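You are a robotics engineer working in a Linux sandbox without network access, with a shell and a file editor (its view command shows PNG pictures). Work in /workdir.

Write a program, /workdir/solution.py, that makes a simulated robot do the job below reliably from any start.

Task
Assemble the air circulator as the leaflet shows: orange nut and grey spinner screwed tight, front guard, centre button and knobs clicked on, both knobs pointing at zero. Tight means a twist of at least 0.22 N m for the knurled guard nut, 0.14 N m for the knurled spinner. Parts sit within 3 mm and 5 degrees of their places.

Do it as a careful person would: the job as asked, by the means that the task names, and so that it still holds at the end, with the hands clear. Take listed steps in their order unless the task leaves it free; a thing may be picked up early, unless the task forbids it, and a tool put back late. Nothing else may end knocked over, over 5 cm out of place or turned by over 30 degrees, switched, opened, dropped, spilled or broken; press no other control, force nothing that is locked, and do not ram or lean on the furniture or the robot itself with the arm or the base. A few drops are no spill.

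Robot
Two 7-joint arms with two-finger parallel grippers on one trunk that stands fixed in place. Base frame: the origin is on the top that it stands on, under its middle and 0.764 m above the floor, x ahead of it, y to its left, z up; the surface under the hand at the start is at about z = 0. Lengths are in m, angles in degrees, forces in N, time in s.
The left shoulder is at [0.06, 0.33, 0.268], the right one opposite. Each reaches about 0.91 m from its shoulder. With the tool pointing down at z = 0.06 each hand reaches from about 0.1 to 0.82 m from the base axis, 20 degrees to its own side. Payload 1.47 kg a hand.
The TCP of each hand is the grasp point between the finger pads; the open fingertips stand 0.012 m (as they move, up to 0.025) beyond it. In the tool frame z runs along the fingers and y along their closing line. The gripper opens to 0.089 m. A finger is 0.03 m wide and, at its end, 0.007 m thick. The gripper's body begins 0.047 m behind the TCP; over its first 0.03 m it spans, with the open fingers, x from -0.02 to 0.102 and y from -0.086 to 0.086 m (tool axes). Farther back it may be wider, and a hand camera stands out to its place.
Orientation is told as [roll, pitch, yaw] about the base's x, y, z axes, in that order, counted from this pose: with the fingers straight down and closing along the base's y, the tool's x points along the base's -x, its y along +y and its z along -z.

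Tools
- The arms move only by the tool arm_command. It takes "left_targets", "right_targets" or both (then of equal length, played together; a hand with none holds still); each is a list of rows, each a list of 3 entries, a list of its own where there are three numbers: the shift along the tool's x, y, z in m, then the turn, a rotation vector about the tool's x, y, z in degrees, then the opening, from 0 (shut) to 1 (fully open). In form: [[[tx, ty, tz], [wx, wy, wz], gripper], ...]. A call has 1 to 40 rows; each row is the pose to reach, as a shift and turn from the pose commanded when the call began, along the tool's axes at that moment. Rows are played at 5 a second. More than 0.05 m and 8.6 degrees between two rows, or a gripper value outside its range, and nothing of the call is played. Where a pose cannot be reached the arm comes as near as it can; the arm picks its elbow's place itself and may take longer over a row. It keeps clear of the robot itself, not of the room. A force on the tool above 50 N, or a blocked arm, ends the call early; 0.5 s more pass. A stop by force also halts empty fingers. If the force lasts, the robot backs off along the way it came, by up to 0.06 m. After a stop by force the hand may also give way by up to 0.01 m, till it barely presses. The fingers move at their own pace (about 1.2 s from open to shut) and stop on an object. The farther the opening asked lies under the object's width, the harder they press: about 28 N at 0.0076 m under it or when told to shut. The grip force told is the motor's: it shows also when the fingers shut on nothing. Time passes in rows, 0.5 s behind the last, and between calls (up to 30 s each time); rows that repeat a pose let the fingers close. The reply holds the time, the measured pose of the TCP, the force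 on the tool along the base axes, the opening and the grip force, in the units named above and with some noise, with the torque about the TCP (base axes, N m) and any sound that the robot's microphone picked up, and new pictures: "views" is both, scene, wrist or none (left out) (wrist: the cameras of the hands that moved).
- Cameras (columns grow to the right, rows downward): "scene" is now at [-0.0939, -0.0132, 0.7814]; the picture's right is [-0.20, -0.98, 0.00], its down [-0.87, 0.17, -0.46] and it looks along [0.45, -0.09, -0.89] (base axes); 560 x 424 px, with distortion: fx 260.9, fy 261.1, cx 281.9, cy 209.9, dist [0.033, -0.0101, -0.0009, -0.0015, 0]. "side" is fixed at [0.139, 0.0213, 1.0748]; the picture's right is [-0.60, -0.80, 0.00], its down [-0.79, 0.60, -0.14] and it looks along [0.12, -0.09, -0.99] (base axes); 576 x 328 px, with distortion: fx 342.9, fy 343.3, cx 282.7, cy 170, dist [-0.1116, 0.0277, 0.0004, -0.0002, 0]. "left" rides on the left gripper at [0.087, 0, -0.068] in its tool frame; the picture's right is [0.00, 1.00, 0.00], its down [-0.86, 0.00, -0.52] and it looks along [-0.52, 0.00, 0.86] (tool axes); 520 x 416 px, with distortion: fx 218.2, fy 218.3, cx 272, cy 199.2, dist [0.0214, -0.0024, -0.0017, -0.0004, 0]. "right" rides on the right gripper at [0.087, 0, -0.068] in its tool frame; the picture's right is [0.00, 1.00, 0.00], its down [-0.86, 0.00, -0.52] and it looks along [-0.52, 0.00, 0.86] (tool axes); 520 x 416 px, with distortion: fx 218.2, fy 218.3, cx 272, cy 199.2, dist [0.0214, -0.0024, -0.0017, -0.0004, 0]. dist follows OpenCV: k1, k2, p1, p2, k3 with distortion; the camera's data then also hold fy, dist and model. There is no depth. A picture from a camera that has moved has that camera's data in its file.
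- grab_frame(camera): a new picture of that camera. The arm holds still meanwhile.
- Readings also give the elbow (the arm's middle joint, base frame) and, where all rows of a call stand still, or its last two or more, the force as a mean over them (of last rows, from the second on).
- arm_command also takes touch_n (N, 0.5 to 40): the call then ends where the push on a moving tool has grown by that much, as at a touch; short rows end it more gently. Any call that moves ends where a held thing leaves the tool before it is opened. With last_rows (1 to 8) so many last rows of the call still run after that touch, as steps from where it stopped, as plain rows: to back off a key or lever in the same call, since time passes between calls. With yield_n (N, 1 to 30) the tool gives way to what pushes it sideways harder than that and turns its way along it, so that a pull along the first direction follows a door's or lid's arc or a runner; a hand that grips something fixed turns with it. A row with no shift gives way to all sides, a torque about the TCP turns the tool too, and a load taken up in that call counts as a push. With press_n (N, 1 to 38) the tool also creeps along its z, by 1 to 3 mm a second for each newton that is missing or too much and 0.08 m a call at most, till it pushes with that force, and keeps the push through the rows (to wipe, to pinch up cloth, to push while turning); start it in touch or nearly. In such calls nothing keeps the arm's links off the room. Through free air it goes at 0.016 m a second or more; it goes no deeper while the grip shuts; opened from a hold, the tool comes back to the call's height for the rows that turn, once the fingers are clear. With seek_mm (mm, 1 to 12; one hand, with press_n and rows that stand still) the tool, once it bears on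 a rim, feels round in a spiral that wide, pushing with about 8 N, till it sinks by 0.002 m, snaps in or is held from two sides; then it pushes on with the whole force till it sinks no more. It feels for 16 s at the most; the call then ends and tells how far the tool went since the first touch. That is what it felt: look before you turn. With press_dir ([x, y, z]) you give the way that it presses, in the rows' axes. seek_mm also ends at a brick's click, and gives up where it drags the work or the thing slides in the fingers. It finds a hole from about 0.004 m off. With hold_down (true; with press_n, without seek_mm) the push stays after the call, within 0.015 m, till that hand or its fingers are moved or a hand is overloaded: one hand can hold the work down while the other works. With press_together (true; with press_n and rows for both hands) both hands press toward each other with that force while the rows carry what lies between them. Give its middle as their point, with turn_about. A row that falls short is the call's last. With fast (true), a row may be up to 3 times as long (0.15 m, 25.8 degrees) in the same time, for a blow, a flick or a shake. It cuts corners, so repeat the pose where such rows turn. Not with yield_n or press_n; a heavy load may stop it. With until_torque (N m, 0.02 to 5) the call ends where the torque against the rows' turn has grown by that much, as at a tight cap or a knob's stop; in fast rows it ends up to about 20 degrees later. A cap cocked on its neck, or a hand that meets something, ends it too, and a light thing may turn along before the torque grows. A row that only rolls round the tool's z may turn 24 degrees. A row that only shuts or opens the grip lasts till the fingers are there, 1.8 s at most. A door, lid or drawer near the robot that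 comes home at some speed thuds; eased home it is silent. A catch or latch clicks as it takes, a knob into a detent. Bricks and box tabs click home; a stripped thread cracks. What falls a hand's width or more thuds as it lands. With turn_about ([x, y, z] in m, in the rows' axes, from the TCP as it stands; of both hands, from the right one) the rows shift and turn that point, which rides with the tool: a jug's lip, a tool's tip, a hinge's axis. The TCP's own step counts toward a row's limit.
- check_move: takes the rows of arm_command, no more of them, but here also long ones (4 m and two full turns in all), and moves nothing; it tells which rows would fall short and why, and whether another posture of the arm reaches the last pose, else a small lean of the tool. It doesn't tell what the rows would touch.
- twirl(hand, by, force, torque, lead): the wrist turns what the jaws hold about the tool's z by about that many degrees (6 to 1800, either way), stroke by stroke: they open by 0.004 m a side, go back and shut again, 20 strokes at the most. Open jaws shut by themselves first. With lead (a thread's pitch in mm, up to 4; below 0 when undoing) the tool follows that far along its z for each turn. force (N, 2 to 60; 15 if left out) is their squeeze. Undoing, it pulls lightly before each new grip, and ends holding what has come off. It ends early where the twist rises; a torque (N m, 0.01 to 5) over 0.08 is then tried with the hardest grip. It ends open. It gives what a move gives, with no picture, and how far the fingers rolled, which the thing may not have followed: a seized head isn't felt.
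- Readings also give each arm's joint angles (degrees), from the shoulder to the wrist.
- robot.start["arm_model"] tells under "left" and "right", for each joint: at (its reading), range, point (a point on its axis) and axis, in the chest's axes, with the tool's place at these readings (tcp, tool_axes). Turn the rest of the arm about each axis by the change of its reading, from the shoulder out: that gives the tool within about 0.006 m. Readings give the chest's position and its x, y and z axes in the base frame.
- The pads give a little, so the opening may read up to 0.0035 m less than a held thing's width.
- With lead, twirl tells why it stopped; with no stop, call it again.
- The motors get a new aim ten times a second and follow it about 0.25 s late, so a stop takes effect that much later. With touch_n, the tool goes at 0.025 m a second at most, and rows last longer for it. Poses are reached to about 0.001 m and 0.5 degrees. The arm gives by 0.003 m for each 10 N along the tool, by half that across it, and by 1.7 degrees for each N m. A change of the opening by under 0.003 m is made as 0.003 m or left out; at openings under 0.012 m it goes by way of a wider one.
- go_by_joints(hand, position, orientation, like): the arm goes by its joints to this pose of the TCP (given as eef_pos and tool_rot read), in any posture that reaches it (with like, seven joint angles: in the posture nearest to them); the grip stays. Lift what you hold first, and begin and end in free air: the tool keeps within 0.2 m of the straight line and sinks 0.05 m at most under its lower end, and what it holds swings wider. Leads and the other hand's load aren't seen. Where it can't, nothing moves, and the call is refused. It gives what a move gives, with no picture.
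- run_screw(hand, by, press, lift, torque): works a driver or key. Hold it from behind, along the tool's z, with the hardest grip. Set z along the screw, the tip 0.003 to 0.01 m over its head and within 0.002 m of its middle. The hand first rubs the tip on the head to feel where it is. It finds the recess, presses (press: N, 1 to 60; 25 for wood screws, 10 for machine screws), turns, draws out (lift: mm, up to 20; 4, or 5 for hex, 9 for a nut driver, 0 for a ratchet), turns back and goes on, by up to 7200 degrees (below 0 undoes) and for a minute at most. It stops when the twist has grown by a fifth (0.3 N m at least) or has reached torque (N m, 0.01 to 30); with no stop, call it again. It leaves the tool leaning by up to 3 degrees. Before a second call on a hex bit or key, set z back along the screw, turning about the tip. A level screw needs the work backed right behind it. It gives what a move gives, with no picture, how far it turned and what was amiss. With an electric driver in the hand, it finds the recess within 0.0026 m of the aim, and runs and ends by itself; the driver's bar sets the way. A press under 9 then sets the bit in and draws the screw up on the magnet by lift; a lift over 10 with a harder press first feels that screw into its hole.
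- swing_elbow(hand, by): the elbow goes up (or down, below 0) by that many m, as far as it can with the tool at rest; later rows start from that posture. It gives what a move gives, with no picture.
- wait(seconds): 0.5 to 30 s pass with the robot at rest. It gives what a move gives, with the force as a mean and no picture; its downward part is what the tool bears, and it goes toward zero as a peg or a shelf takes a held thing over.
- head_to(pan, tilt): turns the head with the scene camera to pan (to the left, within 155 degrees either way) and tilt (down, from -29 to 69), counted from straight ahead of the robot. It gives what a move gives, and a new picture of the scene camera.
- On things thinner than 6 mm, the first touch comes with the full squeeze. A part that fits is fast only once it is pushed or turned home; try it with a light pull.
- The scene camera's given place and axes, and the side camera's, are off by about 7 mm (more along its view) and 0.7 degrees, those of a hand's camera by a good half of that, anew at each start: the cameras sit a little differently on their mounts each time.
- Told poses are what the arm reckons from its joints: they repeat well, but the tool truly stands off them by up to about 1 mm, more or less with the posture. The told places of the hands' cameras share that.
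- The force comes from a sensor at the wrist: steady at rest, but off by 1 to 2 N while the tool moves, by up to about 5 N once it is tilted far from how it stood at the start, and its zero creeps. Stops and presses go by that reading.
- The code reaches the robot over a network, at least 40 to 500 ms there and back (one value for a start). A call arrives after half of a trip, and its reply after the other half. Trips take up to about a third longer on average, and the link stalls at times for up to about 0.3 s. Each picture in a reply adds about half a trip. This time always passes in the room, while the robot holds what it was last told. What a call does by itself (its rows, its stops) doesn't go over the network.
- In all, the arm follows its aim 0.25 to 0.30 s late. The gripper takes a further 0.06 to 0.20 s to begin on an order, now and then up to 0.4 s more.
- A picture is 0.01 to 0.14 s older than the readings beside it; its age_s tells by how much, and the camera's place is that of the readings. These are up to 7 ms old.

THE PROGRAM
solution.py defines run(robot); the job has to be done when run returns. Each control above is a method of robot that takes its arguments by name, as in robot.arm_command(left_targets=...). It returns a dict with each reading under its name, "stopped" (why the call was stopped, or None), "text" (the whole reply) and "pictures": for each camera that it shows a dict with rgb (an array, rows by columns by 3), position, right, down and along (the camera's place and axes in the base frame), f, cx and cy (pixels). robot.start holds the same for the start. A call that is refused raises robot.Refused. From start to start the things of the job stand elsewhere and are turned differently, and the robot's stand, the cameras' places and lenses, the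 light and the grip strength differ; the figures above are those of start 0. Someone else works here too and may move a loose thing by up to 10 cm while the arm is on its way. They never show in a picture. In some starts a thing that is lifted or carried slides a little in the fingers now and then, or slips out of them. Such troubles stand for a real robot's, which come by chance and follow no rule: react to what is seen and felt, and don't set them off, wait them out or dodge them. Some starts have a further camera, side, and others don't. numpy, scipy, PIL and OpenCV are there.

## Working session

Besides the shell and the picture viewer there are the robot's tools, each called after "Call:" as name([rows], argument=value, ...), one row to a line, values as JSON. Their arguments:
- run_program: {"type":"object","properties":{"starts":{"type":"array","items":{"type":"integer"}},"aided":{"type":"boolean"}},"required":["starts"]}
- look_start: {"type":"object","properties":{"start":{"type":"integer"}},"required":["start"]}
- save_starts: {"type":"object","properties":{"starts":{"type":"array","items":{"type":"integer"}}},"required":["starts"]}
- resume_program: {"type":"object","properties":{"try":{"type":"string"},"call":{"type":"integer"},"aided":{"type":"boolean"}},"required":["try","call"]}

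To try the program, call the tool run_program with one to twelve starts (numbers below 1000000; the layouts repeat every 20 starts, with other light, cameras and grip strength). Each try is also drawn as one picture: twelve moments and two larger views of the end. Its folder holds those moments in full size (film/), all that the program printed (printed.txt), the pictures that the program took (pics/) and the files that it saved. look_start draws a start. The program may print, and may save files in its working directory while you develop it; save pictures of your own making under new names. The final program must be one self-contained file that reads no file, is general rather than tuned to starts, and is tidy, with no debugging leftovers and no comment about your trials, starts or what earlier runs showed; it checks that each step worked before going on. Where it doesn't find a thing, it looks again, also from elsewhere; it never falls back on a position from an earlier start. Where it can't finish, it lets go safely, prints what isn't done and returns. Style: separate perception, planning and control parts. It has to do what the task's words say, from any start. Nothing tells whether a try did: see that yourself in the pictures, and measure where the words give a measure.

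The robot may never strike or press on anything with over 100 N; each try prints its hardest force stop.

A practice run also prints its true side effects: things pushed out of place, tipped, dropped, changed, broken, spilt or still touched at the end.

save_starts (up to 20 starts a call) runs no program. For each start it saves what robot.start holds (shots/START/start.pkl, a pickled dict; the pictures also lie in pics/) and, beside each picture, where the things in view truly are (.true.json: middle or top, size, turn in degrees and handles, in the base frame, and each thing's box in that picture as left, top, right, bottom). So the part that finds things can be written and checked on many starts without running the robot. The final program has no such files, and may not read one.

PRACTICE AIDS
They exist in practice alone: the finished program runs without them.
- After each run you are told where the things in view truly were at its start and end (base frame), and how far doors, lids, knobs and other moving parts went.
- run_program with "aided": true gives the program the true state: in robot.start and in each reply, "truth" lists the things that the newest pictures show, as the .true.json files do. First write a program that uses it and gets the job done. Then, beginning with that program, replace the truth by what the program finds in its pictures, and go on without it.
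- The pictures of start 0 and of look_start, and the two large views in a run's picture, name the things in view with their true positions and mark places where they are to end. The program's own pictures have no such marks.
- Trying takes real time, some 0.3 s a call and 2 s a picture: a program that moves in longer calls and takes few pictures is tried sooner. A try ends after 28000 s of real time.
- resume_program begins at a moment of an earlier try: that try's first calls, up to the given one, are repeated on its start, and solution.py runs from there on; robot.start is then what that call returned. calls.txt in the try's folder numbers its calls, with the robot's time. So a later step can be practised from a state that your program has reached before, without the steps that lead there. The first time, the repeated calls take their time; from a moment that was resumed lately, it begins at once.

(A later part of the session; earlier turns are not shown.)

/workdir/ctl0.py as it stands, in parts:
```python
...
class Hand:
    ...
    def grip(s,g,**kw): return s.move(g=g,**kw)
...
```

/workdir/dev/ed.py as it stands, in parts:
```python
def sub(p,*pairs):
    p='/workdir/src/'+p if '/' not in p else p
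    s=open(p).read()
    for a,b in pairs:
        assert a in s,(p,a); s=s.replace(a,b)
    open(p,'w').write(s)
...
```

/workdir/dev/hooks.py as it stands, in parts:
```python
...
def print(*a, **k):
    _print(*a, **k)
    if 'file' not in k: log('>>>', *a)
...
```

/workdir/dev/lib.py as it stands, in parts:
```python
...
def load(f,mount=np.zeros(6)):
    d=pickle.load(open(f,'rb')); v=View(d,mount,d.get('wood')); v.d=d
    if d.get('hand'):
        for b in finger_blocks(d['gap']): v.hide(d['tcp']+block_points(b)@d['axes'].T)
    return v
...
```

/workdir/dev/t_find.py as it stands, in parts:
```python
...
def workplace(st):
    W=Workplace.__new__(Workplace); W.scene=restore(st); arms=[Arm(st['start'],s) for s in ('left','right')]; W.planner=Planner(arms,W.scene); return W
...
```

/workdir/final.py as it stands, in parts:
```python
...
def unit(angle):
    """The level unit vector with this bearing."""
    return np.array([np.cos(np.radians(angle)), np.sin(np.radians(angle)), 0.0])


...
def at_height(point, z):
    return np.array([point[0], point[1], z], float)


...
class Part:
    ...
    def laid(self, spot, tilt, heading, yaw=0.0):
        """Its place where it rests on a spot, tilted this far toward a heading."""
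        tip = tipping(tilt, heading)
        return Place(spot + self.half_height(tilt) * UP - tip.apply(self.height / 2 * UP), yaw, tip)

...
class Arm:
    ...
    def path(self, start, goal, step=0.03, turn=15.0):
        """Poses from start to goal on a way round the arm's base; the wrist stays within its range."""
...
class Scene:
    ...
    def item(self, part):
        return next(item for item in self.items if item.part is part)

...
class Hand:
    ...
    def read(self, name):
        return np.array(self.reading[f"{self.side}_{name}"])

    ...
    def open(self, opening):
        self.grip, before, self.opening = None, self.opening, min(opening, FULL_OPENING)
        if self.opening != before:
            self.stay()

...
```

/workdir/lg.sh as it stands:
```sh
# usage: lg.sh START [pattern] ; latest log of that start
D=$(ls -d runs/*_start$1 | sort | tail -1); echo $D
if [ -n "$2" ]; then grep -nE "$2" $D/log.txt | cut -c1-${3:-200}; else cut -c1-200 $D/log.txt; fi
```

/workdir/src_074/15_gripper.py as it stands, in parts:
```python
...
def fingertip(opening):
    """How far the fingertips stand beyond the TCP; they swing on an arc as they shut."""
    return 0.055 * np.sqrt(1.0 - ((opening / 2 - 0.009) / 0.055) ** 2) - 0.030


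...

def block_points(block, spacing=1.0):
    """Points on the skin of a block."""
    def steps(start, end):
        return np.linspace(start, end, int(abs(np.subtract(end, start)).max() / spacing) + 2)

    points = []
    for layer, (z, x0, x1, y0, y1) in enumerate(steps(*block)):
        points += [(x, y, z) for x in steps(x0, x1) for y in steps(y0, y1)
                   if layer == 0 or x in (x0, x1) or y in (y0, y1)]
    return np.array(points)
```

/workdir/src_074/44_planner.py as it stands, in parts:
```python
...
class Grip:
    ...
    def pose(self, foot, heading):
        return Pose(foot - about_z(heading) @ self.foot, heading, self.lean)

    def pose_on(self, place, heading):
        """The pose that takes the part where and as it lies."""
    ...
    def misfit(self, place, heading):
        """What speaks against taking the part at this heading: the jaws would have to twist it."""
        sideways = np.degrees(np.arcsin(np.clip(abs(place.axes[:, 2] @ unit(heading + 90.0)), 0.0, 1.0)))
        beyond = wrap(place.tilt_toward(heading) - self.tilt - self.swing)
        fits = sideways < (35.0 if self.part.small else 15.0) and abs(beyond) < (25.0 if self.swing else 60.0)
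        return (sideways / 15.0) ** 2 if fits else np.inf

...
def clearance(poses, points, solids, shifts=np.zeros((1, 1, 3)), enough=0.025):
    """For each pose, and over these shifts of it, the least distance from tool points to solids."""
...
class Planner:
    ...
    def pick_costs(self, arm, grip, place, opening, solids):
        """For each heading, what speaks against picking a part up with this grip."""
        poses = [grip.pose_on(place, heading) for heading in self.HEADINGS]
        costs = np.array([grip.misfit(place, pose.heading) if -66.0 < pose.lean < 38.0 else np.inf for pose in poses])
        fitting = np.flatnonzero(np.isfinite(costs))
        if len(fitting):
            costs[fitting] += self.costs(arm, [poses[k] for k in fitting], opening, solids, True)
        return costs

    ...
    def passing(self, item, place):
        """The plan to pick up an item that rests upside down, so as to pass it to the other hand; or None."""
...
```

```bash
cd /workdir; sh lg.sh 710 'INJECT|FOUND|RELOC|>>>|STATE' 170 | tail -70
```

```text
runs/075_start710
76:        STATE 71
143:        STATE 128
224:        STATE 197
225:        RELOC guard nut (np.float64(0.6), 'right lean 0.0 swing 0.0 tilt 0.0 open 0.072 pick 300 put 50 cost 0.3', array([ 0.2581, -0.4843,  0.009 ]))
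247:        RELOC spinner (np.float64(0.2), 'right lean 13.0 swing 0.0 tilt 0.0 open 0.055 pick 0 put 300 cost 2.0', array([ 0.3085, -0.3413,  0.009 ]))
263:>>> Mishap: the spinner slipped out of the fingers.
266:        STATE 229
303:        FOUND lost False astray False spinner [ 0.2771 -0.3377  0.019 ] tilt 0 toward 0 q0.90 err [0.1 0.3 0. ] true tilt 0
304:        STATE 247
307:        RELOC spinner (np.float64(0.2), 'right lean 7.0 swing 0.0 tilt 0.0 open 0.055 pick 40 put 350 cost 2.4', array([ 0.3085, -0.3413,  0.009 ]))
371:        STATE 299
436:        STATE 357
477:        STATE 390
503:        INJECT spinner
506:>>> Mishap: the spinner was dropped on purpose.
508:        STATE 414
684:        FOUND lost False astray True spinner [ 0.3395 -0.2174  0.1381] tilt 59 toward -164 q0.66 err [-2.5 -1.4  1.1] true tilt 11
685:        RELOC spinner None
686:>>> Moving the rotor to get at the spinner.
687:        RELOC rotor (np.float64(0.0), 'right lean 0.0 swing 0.0 tilt 0.0 open 0.060 pick 70 put 50 cost 0.0', array([0.3102, 0.0152, 0.009 ]))
712:>>> Mishap: the rotor is caught.
713:        STATE 563
741:        FOUND lost False astray True rotor [ 0.3517 -0.17    0.131 ] tilt 0 toward 0 q0.00 err [3.7 3.  0. ] true tilt 2
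742:        RELOC rotor (np.float64(0.4), 'right lean 0.0 swing 0.0 tilt 0.0 open 0.060 pick 270 put 50 cost 0.4', array([0.3102, 0.0152, 0.009 ]))
762:        STATE 599
792:        FOUND lost False astray False rotor [0.3103 0.0151 0.022 ] tilt 0 toward 0 q0.90 err [-3.7  0.1 -0. ] true tilt 0
793:        STATE 618
794:        RELOC spinner (np.float64(22.3), 'right lean -7.0 swing 0.0 tilt -90.0 open 0.055 pick 50 put 70 cost 22.3', array([0.2029, 0.0774, 0.009 ]))
803:>>> Mishap: the fingers did not close on the spinner.
806:        STATE 628
1005:        FOUND lost False astray True spinner [0.3555 0.0416 0.0289] tilt 53 toward -1 q0.72 err [ 3.5  1.6 -0.1] true tilt 11
1006:        RELOC spinner None
1007:>>> Moving the rotor to get at the spinner.
1028:        FOUND lost False astray True rotor [0.3107 0.017  0.022 ] tilt 0 toward 0 q0.93 err [-3.3  2.   0. ] true tilt 0
1029:        RELOC rotor (np.float64(0.0), 'right lean 0.0 swing 0.0 tilt 0.0 open 0.060 pick 40 put 70 cost 0.0', array([0.2487, 0.1244, 0.009 ]))
1062:        STATE 820
1089:        FOUND lost False astray False rotor [0.2492 0.1235 0.022 ] tilt 0 toward 0 q0.90 err [-3.8 -2.5 -0. ] true tilt 0
1090:        STATE 838
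1313:        FOUND lost False astray True spinner [0.2821 0.1683 0.0241] tilt 86 toward 28 q0.59 err [ 4.1  3.3 -3.9] true tilt 10
1314:        RELOC spinner None
1315:>>> Moving the rotor to get at the spinner.
1340:        FOUND lost False astray True rotor [0.2493 0.1256 0.022 ] tilt 0 toward 0 q0.93 err [-3.7 -0.4  0. ] true tilt 0
1341:        RELOC rotor (np.float64(0.0), 'right lean 0.0 swing 0.0 tilt 0.0 open 0.060 pick 70 put 60 cost 0.0', array([0.2603, 0.0045, 0.009 ]))
1366:>>> Mishap: the rotor slipped out of the fingers.
1368:        STATE 1051
1396:        FOUND lost False astray False rotor [0.2282 0.1288 0.022 ] tilt 0 toward 0 q0.88 err [-3.8 -2.2 -0. ] true tilt 0
1397:        STATE 1070
1398:        RELOC spinner None
1399:>>> Moving the rotor to get at the spinner.
1420:        FOUND lost False astray True rotor [0.2281 0.1287 0.022 ] tilt 0 toward 0 q0.89 err [-3.9 -2.3 -0. ] true tilt 0
1421:        RELOC rotor (np.float64(0.0), 'right lean 0.0 swing 0.0 tilt 0.0 open 0.060 pick 70 put 60 cost 0.0', array([0.2603, 0.0045, 0.009 ]))
1441:        STATE 1105
1470:        FOUND lost False astray False rotor [0.261  0.0048 0.022 ] tilt 0 toward 0 q0.89 err [-4.  -1.2 -0. ] true tilt 0
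1471:        STATE 1123
1692:        FOUND lost False astray True spinner [0.3141 0.0355 0.0241] tilt 86 toward 3 q0.61 err [ 4.1  1.5 -0.9] true tilt 8
1693:        RELOC spinner None
1694:>>> Moving the rotor to get at the spinner.
1724:        FOUND lost False astray True rotor [0.2609 0.0046 0.022 ] tilt 0 toward 0 q0.90 err [-4.1 -1.4 -0. ] true tilt 0
1725:        RELOC rotor (np.float64(0.6), 'left lean 0.0 swing 0.0 tilt 0.0 open 0.060 pick 0 put 330 cost 0.1', array([0.4188, 0.1166, 0.009 ]))
1752:>>> Mishap: the rotor slipped out of the fingers.
1754:        STATE 1337
1755:>>> ENOUGH too long
```

```bash
cd /workdir; cat dev/t_find.py; ls runs/075_start715/*close_on*; ls runs/075_start713/*close_on*; cat dev/ed.py; nproc
```

```text
# usage: t_find.py RUN_DIR LOOK... : guesses for the lost item in those looks, with reasons
exec(open('dev/lib.py').read())
def unpl(p): return None if p is None else Place(p[0], p[1], Rotation.from_quat(p[2]), p[3])
def restore(st):
    sc=Scene(); sc.stand = unpl(st['stand']); sc.board = Area(unpl(st['board'][0]), st['board'][1]); sc.held = None if st['held'] is None else sc.items[st['held']]
    for i, s in zip(sc.items, st['items']): i.place = unpl(s[0]); i.lost, i.astray, i.turns, i.mounted = s[1:]
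    return sc
def views_of(run,nums):
    out=[]
    for n in nums:
        f=glob.glob(f'runs/{run}/{int(n):03d}_*.pkl')[0]; d=pickle.load(open(f,'rb')); out.append(load(f,d['mount']))
    return out
def workplace(st):
    W=Workplace.__new__(Workplace); W.scene=restore(st); arms=[Arm(st['start'],s) for s in ('left','right')]; W.planner=Planner(arms,W.scene); return W
if __name__=='__main__':
    V=views_of(sys.argv[1],sys.argv[2:]); W=workplace(V[0].d['state']); sc=W.scene; item=sc.held; part=item.part
    T=[t for t in V[0].d['truth'] if KEY[part.name] in t['name']]; print(part.name,[(t['centre'],t['tilt']) for t in T])
    table = Area(Place(at_height(sc.board.place.position, 0.004), sc.board.place.yaw), sc.board.half + 0.2)
    for point in blobs(V,part,table,8):
        for p in (examine(V,part,point,sc.ground(point)),examine(V,part,point)):
            print(point*1e3,p.to_base(part.height/2*UP)*1e3,'tilt %.0f q%.2f'%(p.tilt,p.quality),'d %.0f/%.0f'%(1e3*np.linalg.norm(part.middle(p)-point),1e3*(0.012+0.6*part.radius)),sc.admits(item,p),sc.taken(item,p))
def sub(p,*pairs):
    p='/workdir/src/'+p if '/' not in p else p
    s=open(p).read()
    for a,b in pairs:
        assert a in s,(p,a); s=s.replace(a,b)
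    open(p,'w').write(s)
def cut(p,start,end,new):
    p='/workdir/src/'+p if '/' not in p else p
    s=open(p).read(); a=s.index(start); b=s.index(end,a+1) if end else len(s); open(p,'w').write(s[:a]+new+s[b:])
2ls: cannot access 'runs/075_start715/*close_on*': No such file or directory
ls: cannot access 'runs/075_start713/*close_on*': No such file or directory
```

```bash
cd /workdir; ls runs/075_start715 | head -150 | tr '\n' ' '; ls runs/075_start715/pics | wc -l; sed -n 647,668p runs/075_start715/log.txt | cut -c1-190; cat dev/lib.py
```

```text
001_-_calibrate.pkl 002_-_calibrate.pkl 003_-_calibrate.pkl 004_-_calibrate.pkl 005_-_calibrate.pkl 006_-_calibrate.pkl 007_-_board_view.pkl 008_-_calibrate.pkl 009_-_calibrate.pkl 010_-_calibrate.pkl 011_-_calibrate.pkl 012_-_calibrate.pkl 013_-_calibrate.pkl 014_-_board_view.pkl 015_knob_inspect_stand.pkl 016_knob_locate.pkl 017_knob_locate.pkl 018_knob_grasp.pkl 019_knob_put_on.pkl 020_knob_locate.pkl 021_knob_inspect_stand.pkl 022_knob_locate.pkl 023_knob_inspect_stand.pkl 024_knob_inspect_stand.pkl 025_knob_locate.pkl 026_knob_locate.pkl 027_knob_grasp.pkl 028_knob_inspect_stand.pkl 029_knob_locate.pkl 030_knob_locate.pkl 031_knob_grasp.pkl 032_knob_put_on.pkl 033_knob_locate.pkl 034_knob_inspect_stand.pkl 035_knob_locate.pkl 036_knob_inspect_stand.pkl 037_knob_inspect_stand.pkl 038_spinner_locate.pkl 039_spinner_locate.pkl 040_spinner_grasp.pkl 041_centre_locate.pkl 042_centre_locate.pkl 043_centre_grasp.pkl 044_rear_inspect_stand.pkl 045_rear_locate.pkl 046_rear_locate.pkl 047_rear_grasp.pkl 048_rear_mount.pkl 049_rear_inspect_stand.pkl 050_guard_inspect_stand.pkl 051_guard_locate.pkl 052_guard_locate.pkl 053_guard_grasp.pkl 054_guard_inspect_stand.pkl 055_guard_inspect_stand.pkl 056_rotor_inspect_stand.pkl 057_rotor_locate.pkl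 058_rotor_locate.pkl 059_rotor_grasp.pkl 060_rotor_inspect_stand.pkl 061_rotor_mount.pkl 062_rotor_inspect_stand.pkl 063_spinner_inspect_stand.pkl 064_spinner_locate.pkl 065_spinner_locate.pkl 066_spinner_grasp.pkl 067_spinner_look_round.pkl 068_spinner_look_round.pkl 069_spinner_look_round.pkl 070_spinner_look_round.pkl 071_spinner_look_round.pkl 072_spinner_look_round.pkl 073_rotor_grasp.pkl 074_rotor_look_round.pkl 075_rotor_look_round.pkl 076_rotor_look_round.pkl 077_rotor_look_round.pkl 078_rotor_look_round.pkl 079_rotor_look_round.pkl 080_rotor_grasp.pkl 081_rotor_look_round.pkl 082_rotor_look_round.pkl 083_rotor_look_round.pkl 084_rotor_look_round.pkl 085_rotor_look_round.pkl 086_rotor_look_round.pkl 087_rotor_grasp.pkl 088_rotor_look_round.pkl 089_rotor_look_round.pkl 090_rotor_look_round.pkl 091_rotor_look_round.pkl 092_rotor_look_round.pkl 093_rotor_look_round.pkl 094_spinner_grasp.pkl 095_spinner_look_round.pkl 096_spinner_look_round.pkl 097_spinner_look_round.pkl 098_spinner_look_round.pkl 099_spinner_look_round.pkl 100_spinner_look_round.pkl 101_spinner_grasp.pkl 102_spinner_look_round.pkl 103_spinner_look_round.pkl 104_spinner_look_round.pkl 105_spinner_look_round.pkl 106_spinner_look_round.pkl 107_spinner_look_round.pkl 108_spinner_grasp.pkl 109_spinner_look_round.pkl 110_spinner_look_round.pkl 111_spinner_look_round.pkl 112_spinner_look_round.pkl 113_spinner_look_round.pkl 114_spinner_look_round.pkl 115_spinner_grasp.pkl 116_spinner_look_round.pkl 117_spinner_look_round.pkl 118_spinner_look_round.pkl 119_spinner_look_round.pkl 120_spinner_look_round.pkl 121_spinner_look_round.pkl 122_spinner_grasp.pkl 123_spinner_look_round.pkl 124_spinner_look_round.pkl 125_spinner_look_round.pkl 126_spinner_look_round.pkl 127_spinner_look_round.pkl 128_spinner_look_round.pkl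 129_spinner_grasp.pkl calls.txt film film.png log.txt pics printed.txt solution.py state_126.pkl state_202.pkl state_286.pkl state_344.pkl state_377.pkl state_403.pkl state_432.pkl state_460.pkl state_497.pkl state_516.pkl state_531.pkl state_558.pkl state_587.pkl state_615.pkl 268
        STATE 516
        PASS spinner [ 0.2435 -0.0005  0.029 ] right 60.0 1.905587355691877e-05
        RELOC spinner (np.float64(0.0), 'right lean 0.0 swing 0.0 tilt 180.0 open 0.055 pick 110 put 60 cost 18.2', array([ 0.2435, -0.0005,  0.009 ]))
1086.2 r spinner:bring_back.relocate.grasp arm_co1  [0.3599 0.057  0.2078] h-62.7 l-0.1 F[-0.1  0.4  0. ] Mz0.01 g0.0548 q3 -3
1088.6 r spinner:grasp.travel.travel go_by_  [0.3469 0.0008 0.2163] h-5.0 l2.4 F[0.  0.4 0.1] Mz0.0 g0.0548 q3 -3
1090.8 r spinner:grasp.travel.travel go_by_  [ 0.3279 -0.0527  0.2242] h52.7 l5.3 F[0.1 0.2 0. ] Mz0.0 g0.0548 q3 -1
1093.0 r spinner:grasp.travel.travel go_by_  [ 0.3045 -0.1029  0.2327] h110.0 l8.0 F[ 0.  -0.1  0.2] Mz0.01 g0.0548 q3 -1
1094.5 r spinner:relocate.grasp.close_on arm_co3  [ 0.3069 -0.1114  0.1676] h110.0 l7.8 F[0.  0.  0.5] Mz0.0 g0.0548 q3 -2
1097.0 r spinner:grasp.close_on.feel arm_co8  [ 0.3099 -0.1159  0.1334] h109.9 l7.8 F[-0.4  0.1  0.4] Mz0.01 g0.0548 q3 -2
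1103.0 r spinner:relocate.grasp.close_on arm_co1  [ 0.3074 -0.1169  0.1339] h109.3 l8.3 F[-6.6 -3.8  4.8] Mz-0.32 g0.0352 q3 -2
       look 094_spinner_grasp.pkl held est-true [-3.2996  1.6603  1.712 ] tilt 179 yaw -92.7
1104.9 r spinner:relocate.lift.feel arm_co3  [ 0.3081 -0.1186  0.1343] h109.2 l8.4 F[-1.4 -4.7  3.1] Mz-0.23 g0.0352 q3 -2 stopped in row 3 (right hand): the force on the tool changed by as 
1106.1 r spinner:bring_back.relocate.lift arm_co1  [ 0.3082 -0.1169  0.1349] h109.7 l8.4 F[-4.4 -7.8  7.8] Mz-0.23 g0.0348 q3 -2
1107.2 r spinner:bring_back.relocate.lift arm_co1  [ 0.3083 -0.1167  0.1353] h109.2 l7.9 F[-2.2 -8.3  8.6] Mz-0.17 g0.0348 q3 -2
1108.3 r spinner:bring_back.relocate.lift arm_co1  [ 0.308  -0.1164  0.1345] h109.3 l8.5 F[-1.  -8.8 10. ] Mz-0.16 g0.0345 q3 -1
1110.2 r spinner:relocate.lift.let_go arm_co1  [ 0.3076 -0.116   0.1342] h109.5 l8.5 F[-0.3 -0.1  0.3] Mz0.0 g0.046 q3 -1
1111.9 r spinner:relocate.lift.let_go arm_co3  [ 0.3076 -0.1139  0.1719] h110.0 l8.0 F[ 0.1 -0.3  0.2] Mz0.0 g0.046 q3 -1
1113.0 r spinner:relocate.lift.let_go arm_co1  [ 0.307  -0.1166  0.1737] h109.1 l8.7 F[0.2 0.1 0.6] Mz0.0 g0.046 q3 -1
>>> Mishap: the spinner is caught.
        STATE 531
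1114.2 r spinner:look_round.travel.travel arm_co1  [ 0.3072 -0.1166  0.2035] h109.2 l8.4 F[ 0.5 -0.2  0.4] Mz-0.01 g0.046 q3 -1
1116.4 r spinner:look_round.travel.travel go_by_  [ 0.3121 -0.127   0.2751] h153.8 l0.0 F[0.4 0.7 0.3] Mz0.0 g0.046 q3 -0
import pickle,glob,sys,time,json,os
for _f in sorted(glob.glob('/workdir/src/*.py')): exec(compile(open(_f).read(),_f,'exec'))
sys.path.insert(0,'/workdir/dev'); from crop import grid as tile
np.set_printoptions(precision=2,suppress=True,linewidth=200)
def load(f,mount=np.zeros(6)):
    d=pickle.load(open(f,'rb')); v=View(d,mount,d.get('wood')); v.d=d
    if d.get('hand'):
        for b in finger_blocks(d['gap']): v.hide(d['tcp']+block_points(b)@d['axes'].T)
    return v
KEY={'stand':'motor','knob':'knob','rear guard':'rear fan','guard nut':'nut','rotor':'rotor','spinner':'spinner','front guard':'front fan','centre button':'button'}
def truths(v,part):
    out=[]
    for t in v.d['truth']:
        if KEY[part.name] in t['name']:
            y=t['yaw']+90; c=np.array(t['centre'])
            if part.name=='stand': c=c+0.038*unit(y)
            if part.name=='rotor': c=c+about_z(y)@[0.0031,0.0037,0]
            out.append(Place(at_height(c,t['foot_top_z'][0]),y))
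    return sorted(out,key=lambda p:np.linalg.norm(p.position-v.d['tcp']))
def show(v,outs,place,scale=3,pad=12,size=380):
    im=cv2.resize(np.ascontiguousarray((v.picture['rgb']*(0.5+0.5*v.clear[...,None])).astype(np.uint8)[:,:,::-1]),None,fx=scale,fy=scale,interpolation=cv2.INTER_CUBIC); allp=[]
    for o in outs:
        _,px,_=contour(v,o,place); allp.append(px); e=trace(v,o,place,1.5)
        for u in (px+.5)*scale-.5: cv2.circle(im,tuple(np.round(u).astype(int)),2,(0,0,255),-1)
        for u in (e[1]+.5)*scale-.5: cv2.circle(im,tuple(np.round(u).astype(int)),2,(0,255,0),-1)
    a=np.vstack(allp); c=(a.max(0)+a.min(0))/2*scale; h=((a.max(0)-a.min(0)).max()/2+pad)*scale
    s=size/(2*h); return cv2.warpAffine(im,np.array([[s,0,size/2-s*c[0]],[0,s,size/2-s*c[1]]]),(size,size))
ALL=(STAND,KNOB,REAR_GUARD,NUT,ROTOR,SPINNER,FRONT_GUARD,BUTTON)
def scene_from(d):
    sc=Scene(); sc.stand=Place(*d['scene']['stand'])
    for it,(n,p,m) in zip(sc.items,d['scene']['items']): it.mounted=m; it.place=None if p is None else Place(*p)
    return sc
def grip_from(d):
    name,lean,foot,turn=d['grip']; return Grip([p for p in ALL if p.name==name][0],lean,foot,turn)
```

```bash
cd /workdir; python - <<'E'
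import pickle,cv2,numpy as np
ims=[cv2.resize(pickle.load(open(f'runs/075_start715/{n}_spinner_grasp.pkl','rb'))['rgb'][:,:,::-1],None,fx=1.3,fy=1.3) for n in ('094','108')]
cv2.imwrite('v/straddle.png',np.hstack(ims))
E
```

```text
(no output)
```

View /workdir/v/straddle.png

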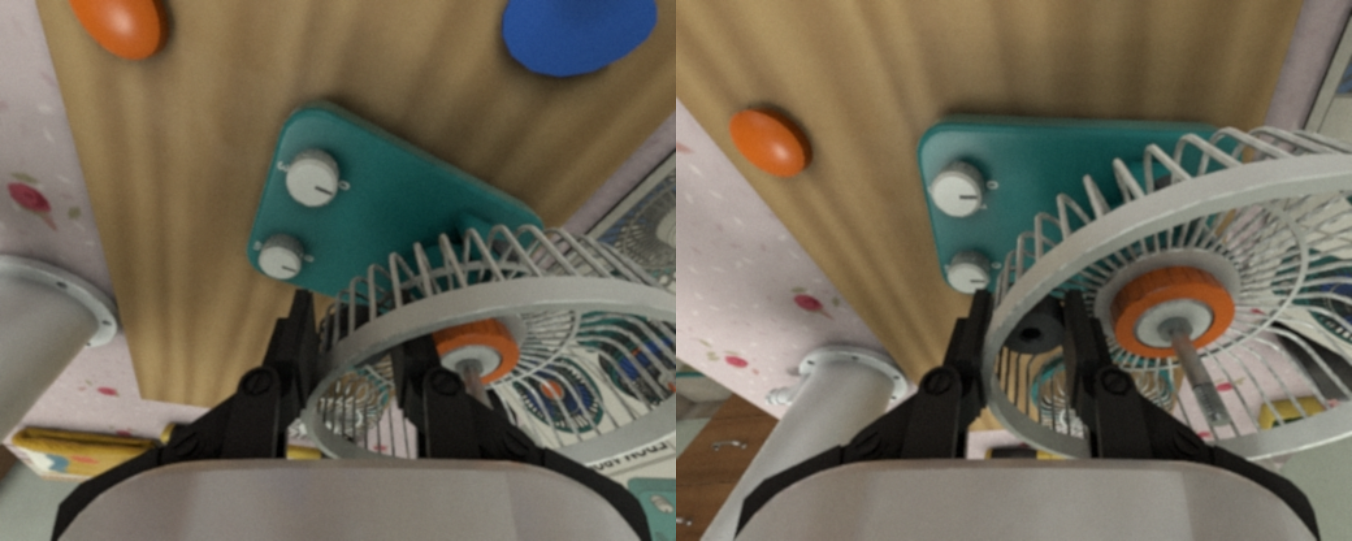

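```bash
cd /workdir; python - <<'E'
import sys; sys.path.insert(0,'dev')
from ed import *
sub('15_gripper.py', ('''def block_points(block, spacing=1.0):''','''def jaw_sweep(opening, width):
    """Points that the ends of the pads pass as they shut from an opening to a width."""
    return np.array([(x, side * gap / 2, fingertip(gap) - 0.003)
                     for gap in np.linspace(width, opening, 8) for side in (-1, 1) for x in (-0.012, 0.0, 0.012)])


def block_points(block, spacing=1.0):'''))
sub('44_planner.py', ('''        """For each heading, what speaks against picking a part up with this grip."""
        poses = [grip.pose_on(place, heading) for heading in self.HEADINGS]
        costs = np.array([grip.misfit(place, pose.heading) if -66.0 < pose.lean < 38.0 else np.inf for pose in poses])
''','''        """For each heading, what speaks against picking a part up with this grip, and nothing else along with it."""
        poses = [grip.pose_on(place, heading) for heading in self.HEADINGS]
        costs = np.array([grip.misfit(place, pose.heading) if -66.0 < pose.lean < 38.0 else np.inf for pose in poses])
        costs[clearance(poses, jaw_sweep(opening, grip.part.width), solids, enough=0.001) <= 0.0] = np.inf
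'''))
E
cat > dev/t_wall.py <<'E'
# spinner in the rear guard at several radii, bearings and attitudes: is there a way to pick it?
_a=__import__('sys').argv; __name__='x'; exec(open('dev/t_find.py').read())
def pl(p): return None if p is None else f'{p.arm.side} lean {p.grip.lean} foot {p.grip.foot[0]*1e3:.0f} sw {p.grip.swing} tilt {p.grip.tilt} open {p.opening:.3f} pick {p.pick_heading:.0f} cost {p.cost:.1f}'
st=pickle.load(open(f'runs/{_a[1]}/state_{_a[2]}.pkl','rb')); W=workplace(st); sc=W.scene; P=W.planner; item=sc.items[5]; part=item.part; item.astray=True; item.lost=False
for r in (0.045,0.055,0.060,0.064):
  for b in (0,90,173,270):
    for tilt,toward in ((0,0),(180,0),(90,b),(90,b+90)):
        item.place=part.laid(at_height(sc.stand.position,0.102)+r*unit(b),tilt,toward)
        t=time.time(); p=P.passing(item,item.place)
        solids=sc.solids(item); higher=[s for s in solids if s.top>0.107]
        picks=next(filter(None,(P.picks(item,o,higher) for o in (part.opening,part.width+0.009,part.width+0.005))),[])
        print(r,b,tilt,toward-b if tilt==90 else '', '| pass',p and int(p.pick_heading),'|',pl(picks[0]) if picks else None,'%.1fs'%(time.time()-t),flush=True)
E
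timeout 500 python dev/t_wall.py 075_start715 516
```

```text
0.045 0 0  | pass None | right lean 0.0 foot 0 sw 0.0 tilt 0.0 open 0.055 pick 0 cost 1.6 1.1s
0.045 0 180  | pass 0 | right lean 0.0 foot 0 sw 0.0 tilt 180.0 open 0.055 pick 0 cost 16.6 1.2s
0.045 0 90 0 | pass None | right lean 0.0 foot 0 sw 0.0 tilt 90.0 open 0.055 pick 0 cost 16.6 1.4s
0.045 0 90 90 | pass None | None 6.0s
0.045 90 0  | pass None | right lean 0.0 foot 0 sw 0.0 tilt 0.0 open 0.055 pick 90 cost 1.7 1.2s
0.045 90 180  | pass 90 | right lean 0.0 foot 0 sw 0.0 tilt 180.0 open 0.055 pick 90 cost 16.7 1.2s
0.045 90 90 0 | pass None | right lean 0.0 foot 0 sw 0.0 tilt 90.0 open 0.055 pick 90 cost 16.7 1.5s
0.045 90 90 90 | pass None | None 6.2s
0.045 173 0  | pass None | right lean 0.0 foot 0 sw 0.0 tilt 0.0 open 0.055 pick 350 cost 1.9 1.3s
0.045 173 180  | pass 350 | right lean 0.0 foot 0 sw 0.0 tilt 180.0 open 0.055 pick 350 cost 16.9 1.4s
0.045 173 90 0 | pass None | right lean 0.0 foot 0 sw 0.0 tilt -90.0 open 0.055 pick 350 cost 16.9 1.7s
0.045 173 90 90 | pass None | None 6.1s
0.045 270 0  | pass None | right lean 0.0 foot 0 sw 0.0 tilt 0.0 open 0.055 pick 90 cost 1.7 1.1s
0.045 270 180  | pass 90 | right lean 0.0 foot 0 sw 0.0 tilt 180.0 open 0.055 pick 90 cost 16.7 1.2s
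0.045 270 90 0 | pass None | right lean 0.0 foot 0 sw 0.0 tilt -90.0 open 0.055 pick 90 cost 16.7 1.4s
0.045 270 90 90 | pass None | None 5.8s
0.055 0 0  | pass None | right lean 0.0 foot 10 sw 0.0 tilt 0.0 open 0.055 pick 0 cost 2.1 1.1s
0.055 0 180  | pass None | right lean 0.0 foot 10 sw 0.0 tilt 180.0 open 0.055 pick 0 cost 17.1 1.0s
0.055 0 90 0 | pass None | right lean 0.0 foot 10 sw 0.0 tilt 90.0 open 0.055 pick 0 cost 17.1 1.5s
0.055 0 90 90 | pass None | None 5.3s
0.055 90 0  | pass None | right lean 0.0 foot 10 sw 0.0 tilt 0.0 open 0.055 pick 90 cost 2.2 1.0s
0.055 90 180  | pass None | right lean 0.0 foot 10 sw 0.0 tilt 180.0 open 0.055 pick 90 cost 17.2 1.1s
0.055 90 90 0 | pass None | right lean 0.0 foot 10 sw 0.0 tilt 90.0 open 0.055 pick 90 cost 17.2 1.3s
0.055 90 90 90 | pass None | None 5.0s
0.055 173 0  | pass None | right lean 0.0 foot -10 sw 0.0 tilt 0.0 open 0.055 pick 350 cost 2.5 1.1s
0.055 173 180  | pass None | right lean 0.0 foot -10 sw 0.0 tilt 180.0 open 0.055 pick 350 cost 17.5 1.1s
0.055 173 90 0 | pass None | right lean 0.0 foot -10 sw 0.0 tilt -90.0 open 0.055 pick 350 cost 17.5 1.6s
0.055 173 90 90 | pass None | None 5.1s
0.055 270 0  | pass None | right lean 0.0 foot -10 sw 0.0 tilt 0.0 open 0.055 pick 90 cost 2.2 0.9s
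0.055 270 180  | pass None | right lean 0.0 foot -10 sw 0.0 tilt 180.0 open 0.055 pick 90 cost 17.2 0.9s
0.055 270 90 0 | pass None | right lean 0.0 foot -10 sw 0.0 tilt -90.0 open 0.055 pick 90 cost 17.2 1.4s
0.055 270 90 90 | pass None | None 5.0s
0.06 0 0  | pass None | right lean -7.0 foot 16 sw 0.0 tilt 0.0 open 0.055 pick 0 cost 21.2 1.0s
0.06 0 180  | pass None | right lean -13.0 foot 18 sw 0.0 tilt 180.0 open 0.055 pick 0 cost 21.0 1.1s
0.06 0 90 0 | pass None | right lean -13.0 foot 18 sw 0.0 tilt 90.0 open 0.055 pick 0 cost 21.0 1.5s
0.06 0 90 90 | pass None | None 3.4s
0.06 90 0  | pass None | left lean 7.0 foot -16 sw 0.0 tilt 0.0 open 0.055 pick 270 cost 21.3 1.0s
0.06 90 180  | pass None | right lean -13.0 foot 18 sw 0.0 tilt 180.0 open 0.055 pick 90 cost 21.1 1.1s
0.06 90 90 0 | pass None | right lean -13.0 foot 18 sw 0.0 tilt 90.0 open 0.055 pick 90 cost 21.1 1.6s
0.06 90 90 90 | pass None | None 3.3s
0.06 173 0  | pass None | right lean 7.0 foot -16 sw 0.0 tilt 0.0 open 0.055 pick 350 cost 21.6 1.0s
0.06 173 180  | pass None | right lean 13.0 foot -18 sw 0.0 tilt 180.0 open 0.055 pick 350 cost 21.3 1.1s
0.06 173 90 0 | pass None | right lean 13.0 foot -18 sw 0.0 tilt -90.0 open 0.055 pick 350 cost 21.4 1.4s
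0.06 173 90 90 | pass None | None 3.4s
0.06 270 0  | pass None | right lean 7.0 foot -16 sw 0.0 tilt 0.0 open 0.055 pick 90 cost 21.3 1.0s
0.06 270 180  | pass None | right lean 13.0 foot -18 sw 0.0 tilt 180.0 open 0.055 pick 90 cost 21.1 1.1s
0.06 270 90 0 | pass None | right lean 13.0 foot -18 sw 0.0 tilt -90.0 open 0.055 pick 90 cost 21.1 1.6s
0.06 270 90 90 | pass None | None 3.3s
0.064 0 0  | pass None | right lean -7.0 foot 16 sw 0.0 tilt 0.0 open 0.055 pick 0 cost 22.0 0.8s
0.064 0 180  | pass None | right lean -13.0 foot 18 sw 0.0 tilt 180.0 open 0.055 pick 0 cost 21.7 0.9s
0.064 0 90 0 | pass None | right lean -13.0 foot 18 sw 0.0 tilt 90.0 open 0.055 pick 0 cost 21.7 1.3s
0.064 0 90 90 | pass None | None 1.4s
0.064 90 0  | pass None | right lean -7.0 foot 16 sw 0.0 tilt 0.0 open 0.055 pick 90 cost 22.0 0.8s
0.064 90 180  | pass None | right lean -13.0 foot 18 sw 0.0 tilt 180.0 open 0.055 pick 90 cost 21.8 0.9s
0.064 90 90 0 | pass None | right lean -13.0 foot 18 sw 0.0 tilt 90.0 open 0.055 pick 90 cost 21.8 1.2s
0.064 90 90 90 | pass None | None 1.4s
0.064 173 0  | pass None | right lean 7.0 foot -16 sw 0.0 tilt 0.0 open 0.039 pick 350 cost 21.5 1.7s
0.064 173 180  | pass None | right lean 13.0 foot -18 sw 0.0 tilt 180.0 open 0.055 pick 350 cost 22.1 0.8s
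0.064 173 90 0 | pass None | right lean 13.0 foot -18 sw 0.0 tilt -90.0 open 0.055 pick 350 cost 22.2 1.1s
0.064 173 90 90 | pass None | None 1.6s
0.064 270 0  | pass None | right lean 7.0 foot -16 sw 0.0 tilt 0.0 open 0.055 pick 90 cost 22.0 0.8s
0.064 270 180  | pass None | right lean 13.0 foot -18 sw 0.0 tilt 180.0 open 0.055 pick 90 cost 21.8 0.9s
0.064 270 90 0 | pass None | right lean 13.0 foot -18 sw 0.0 tilt -90.0 open 0.055 pick 90 cost 21.8 1.2s
0.064 270 90 90 | pass None | None 1.4s
```

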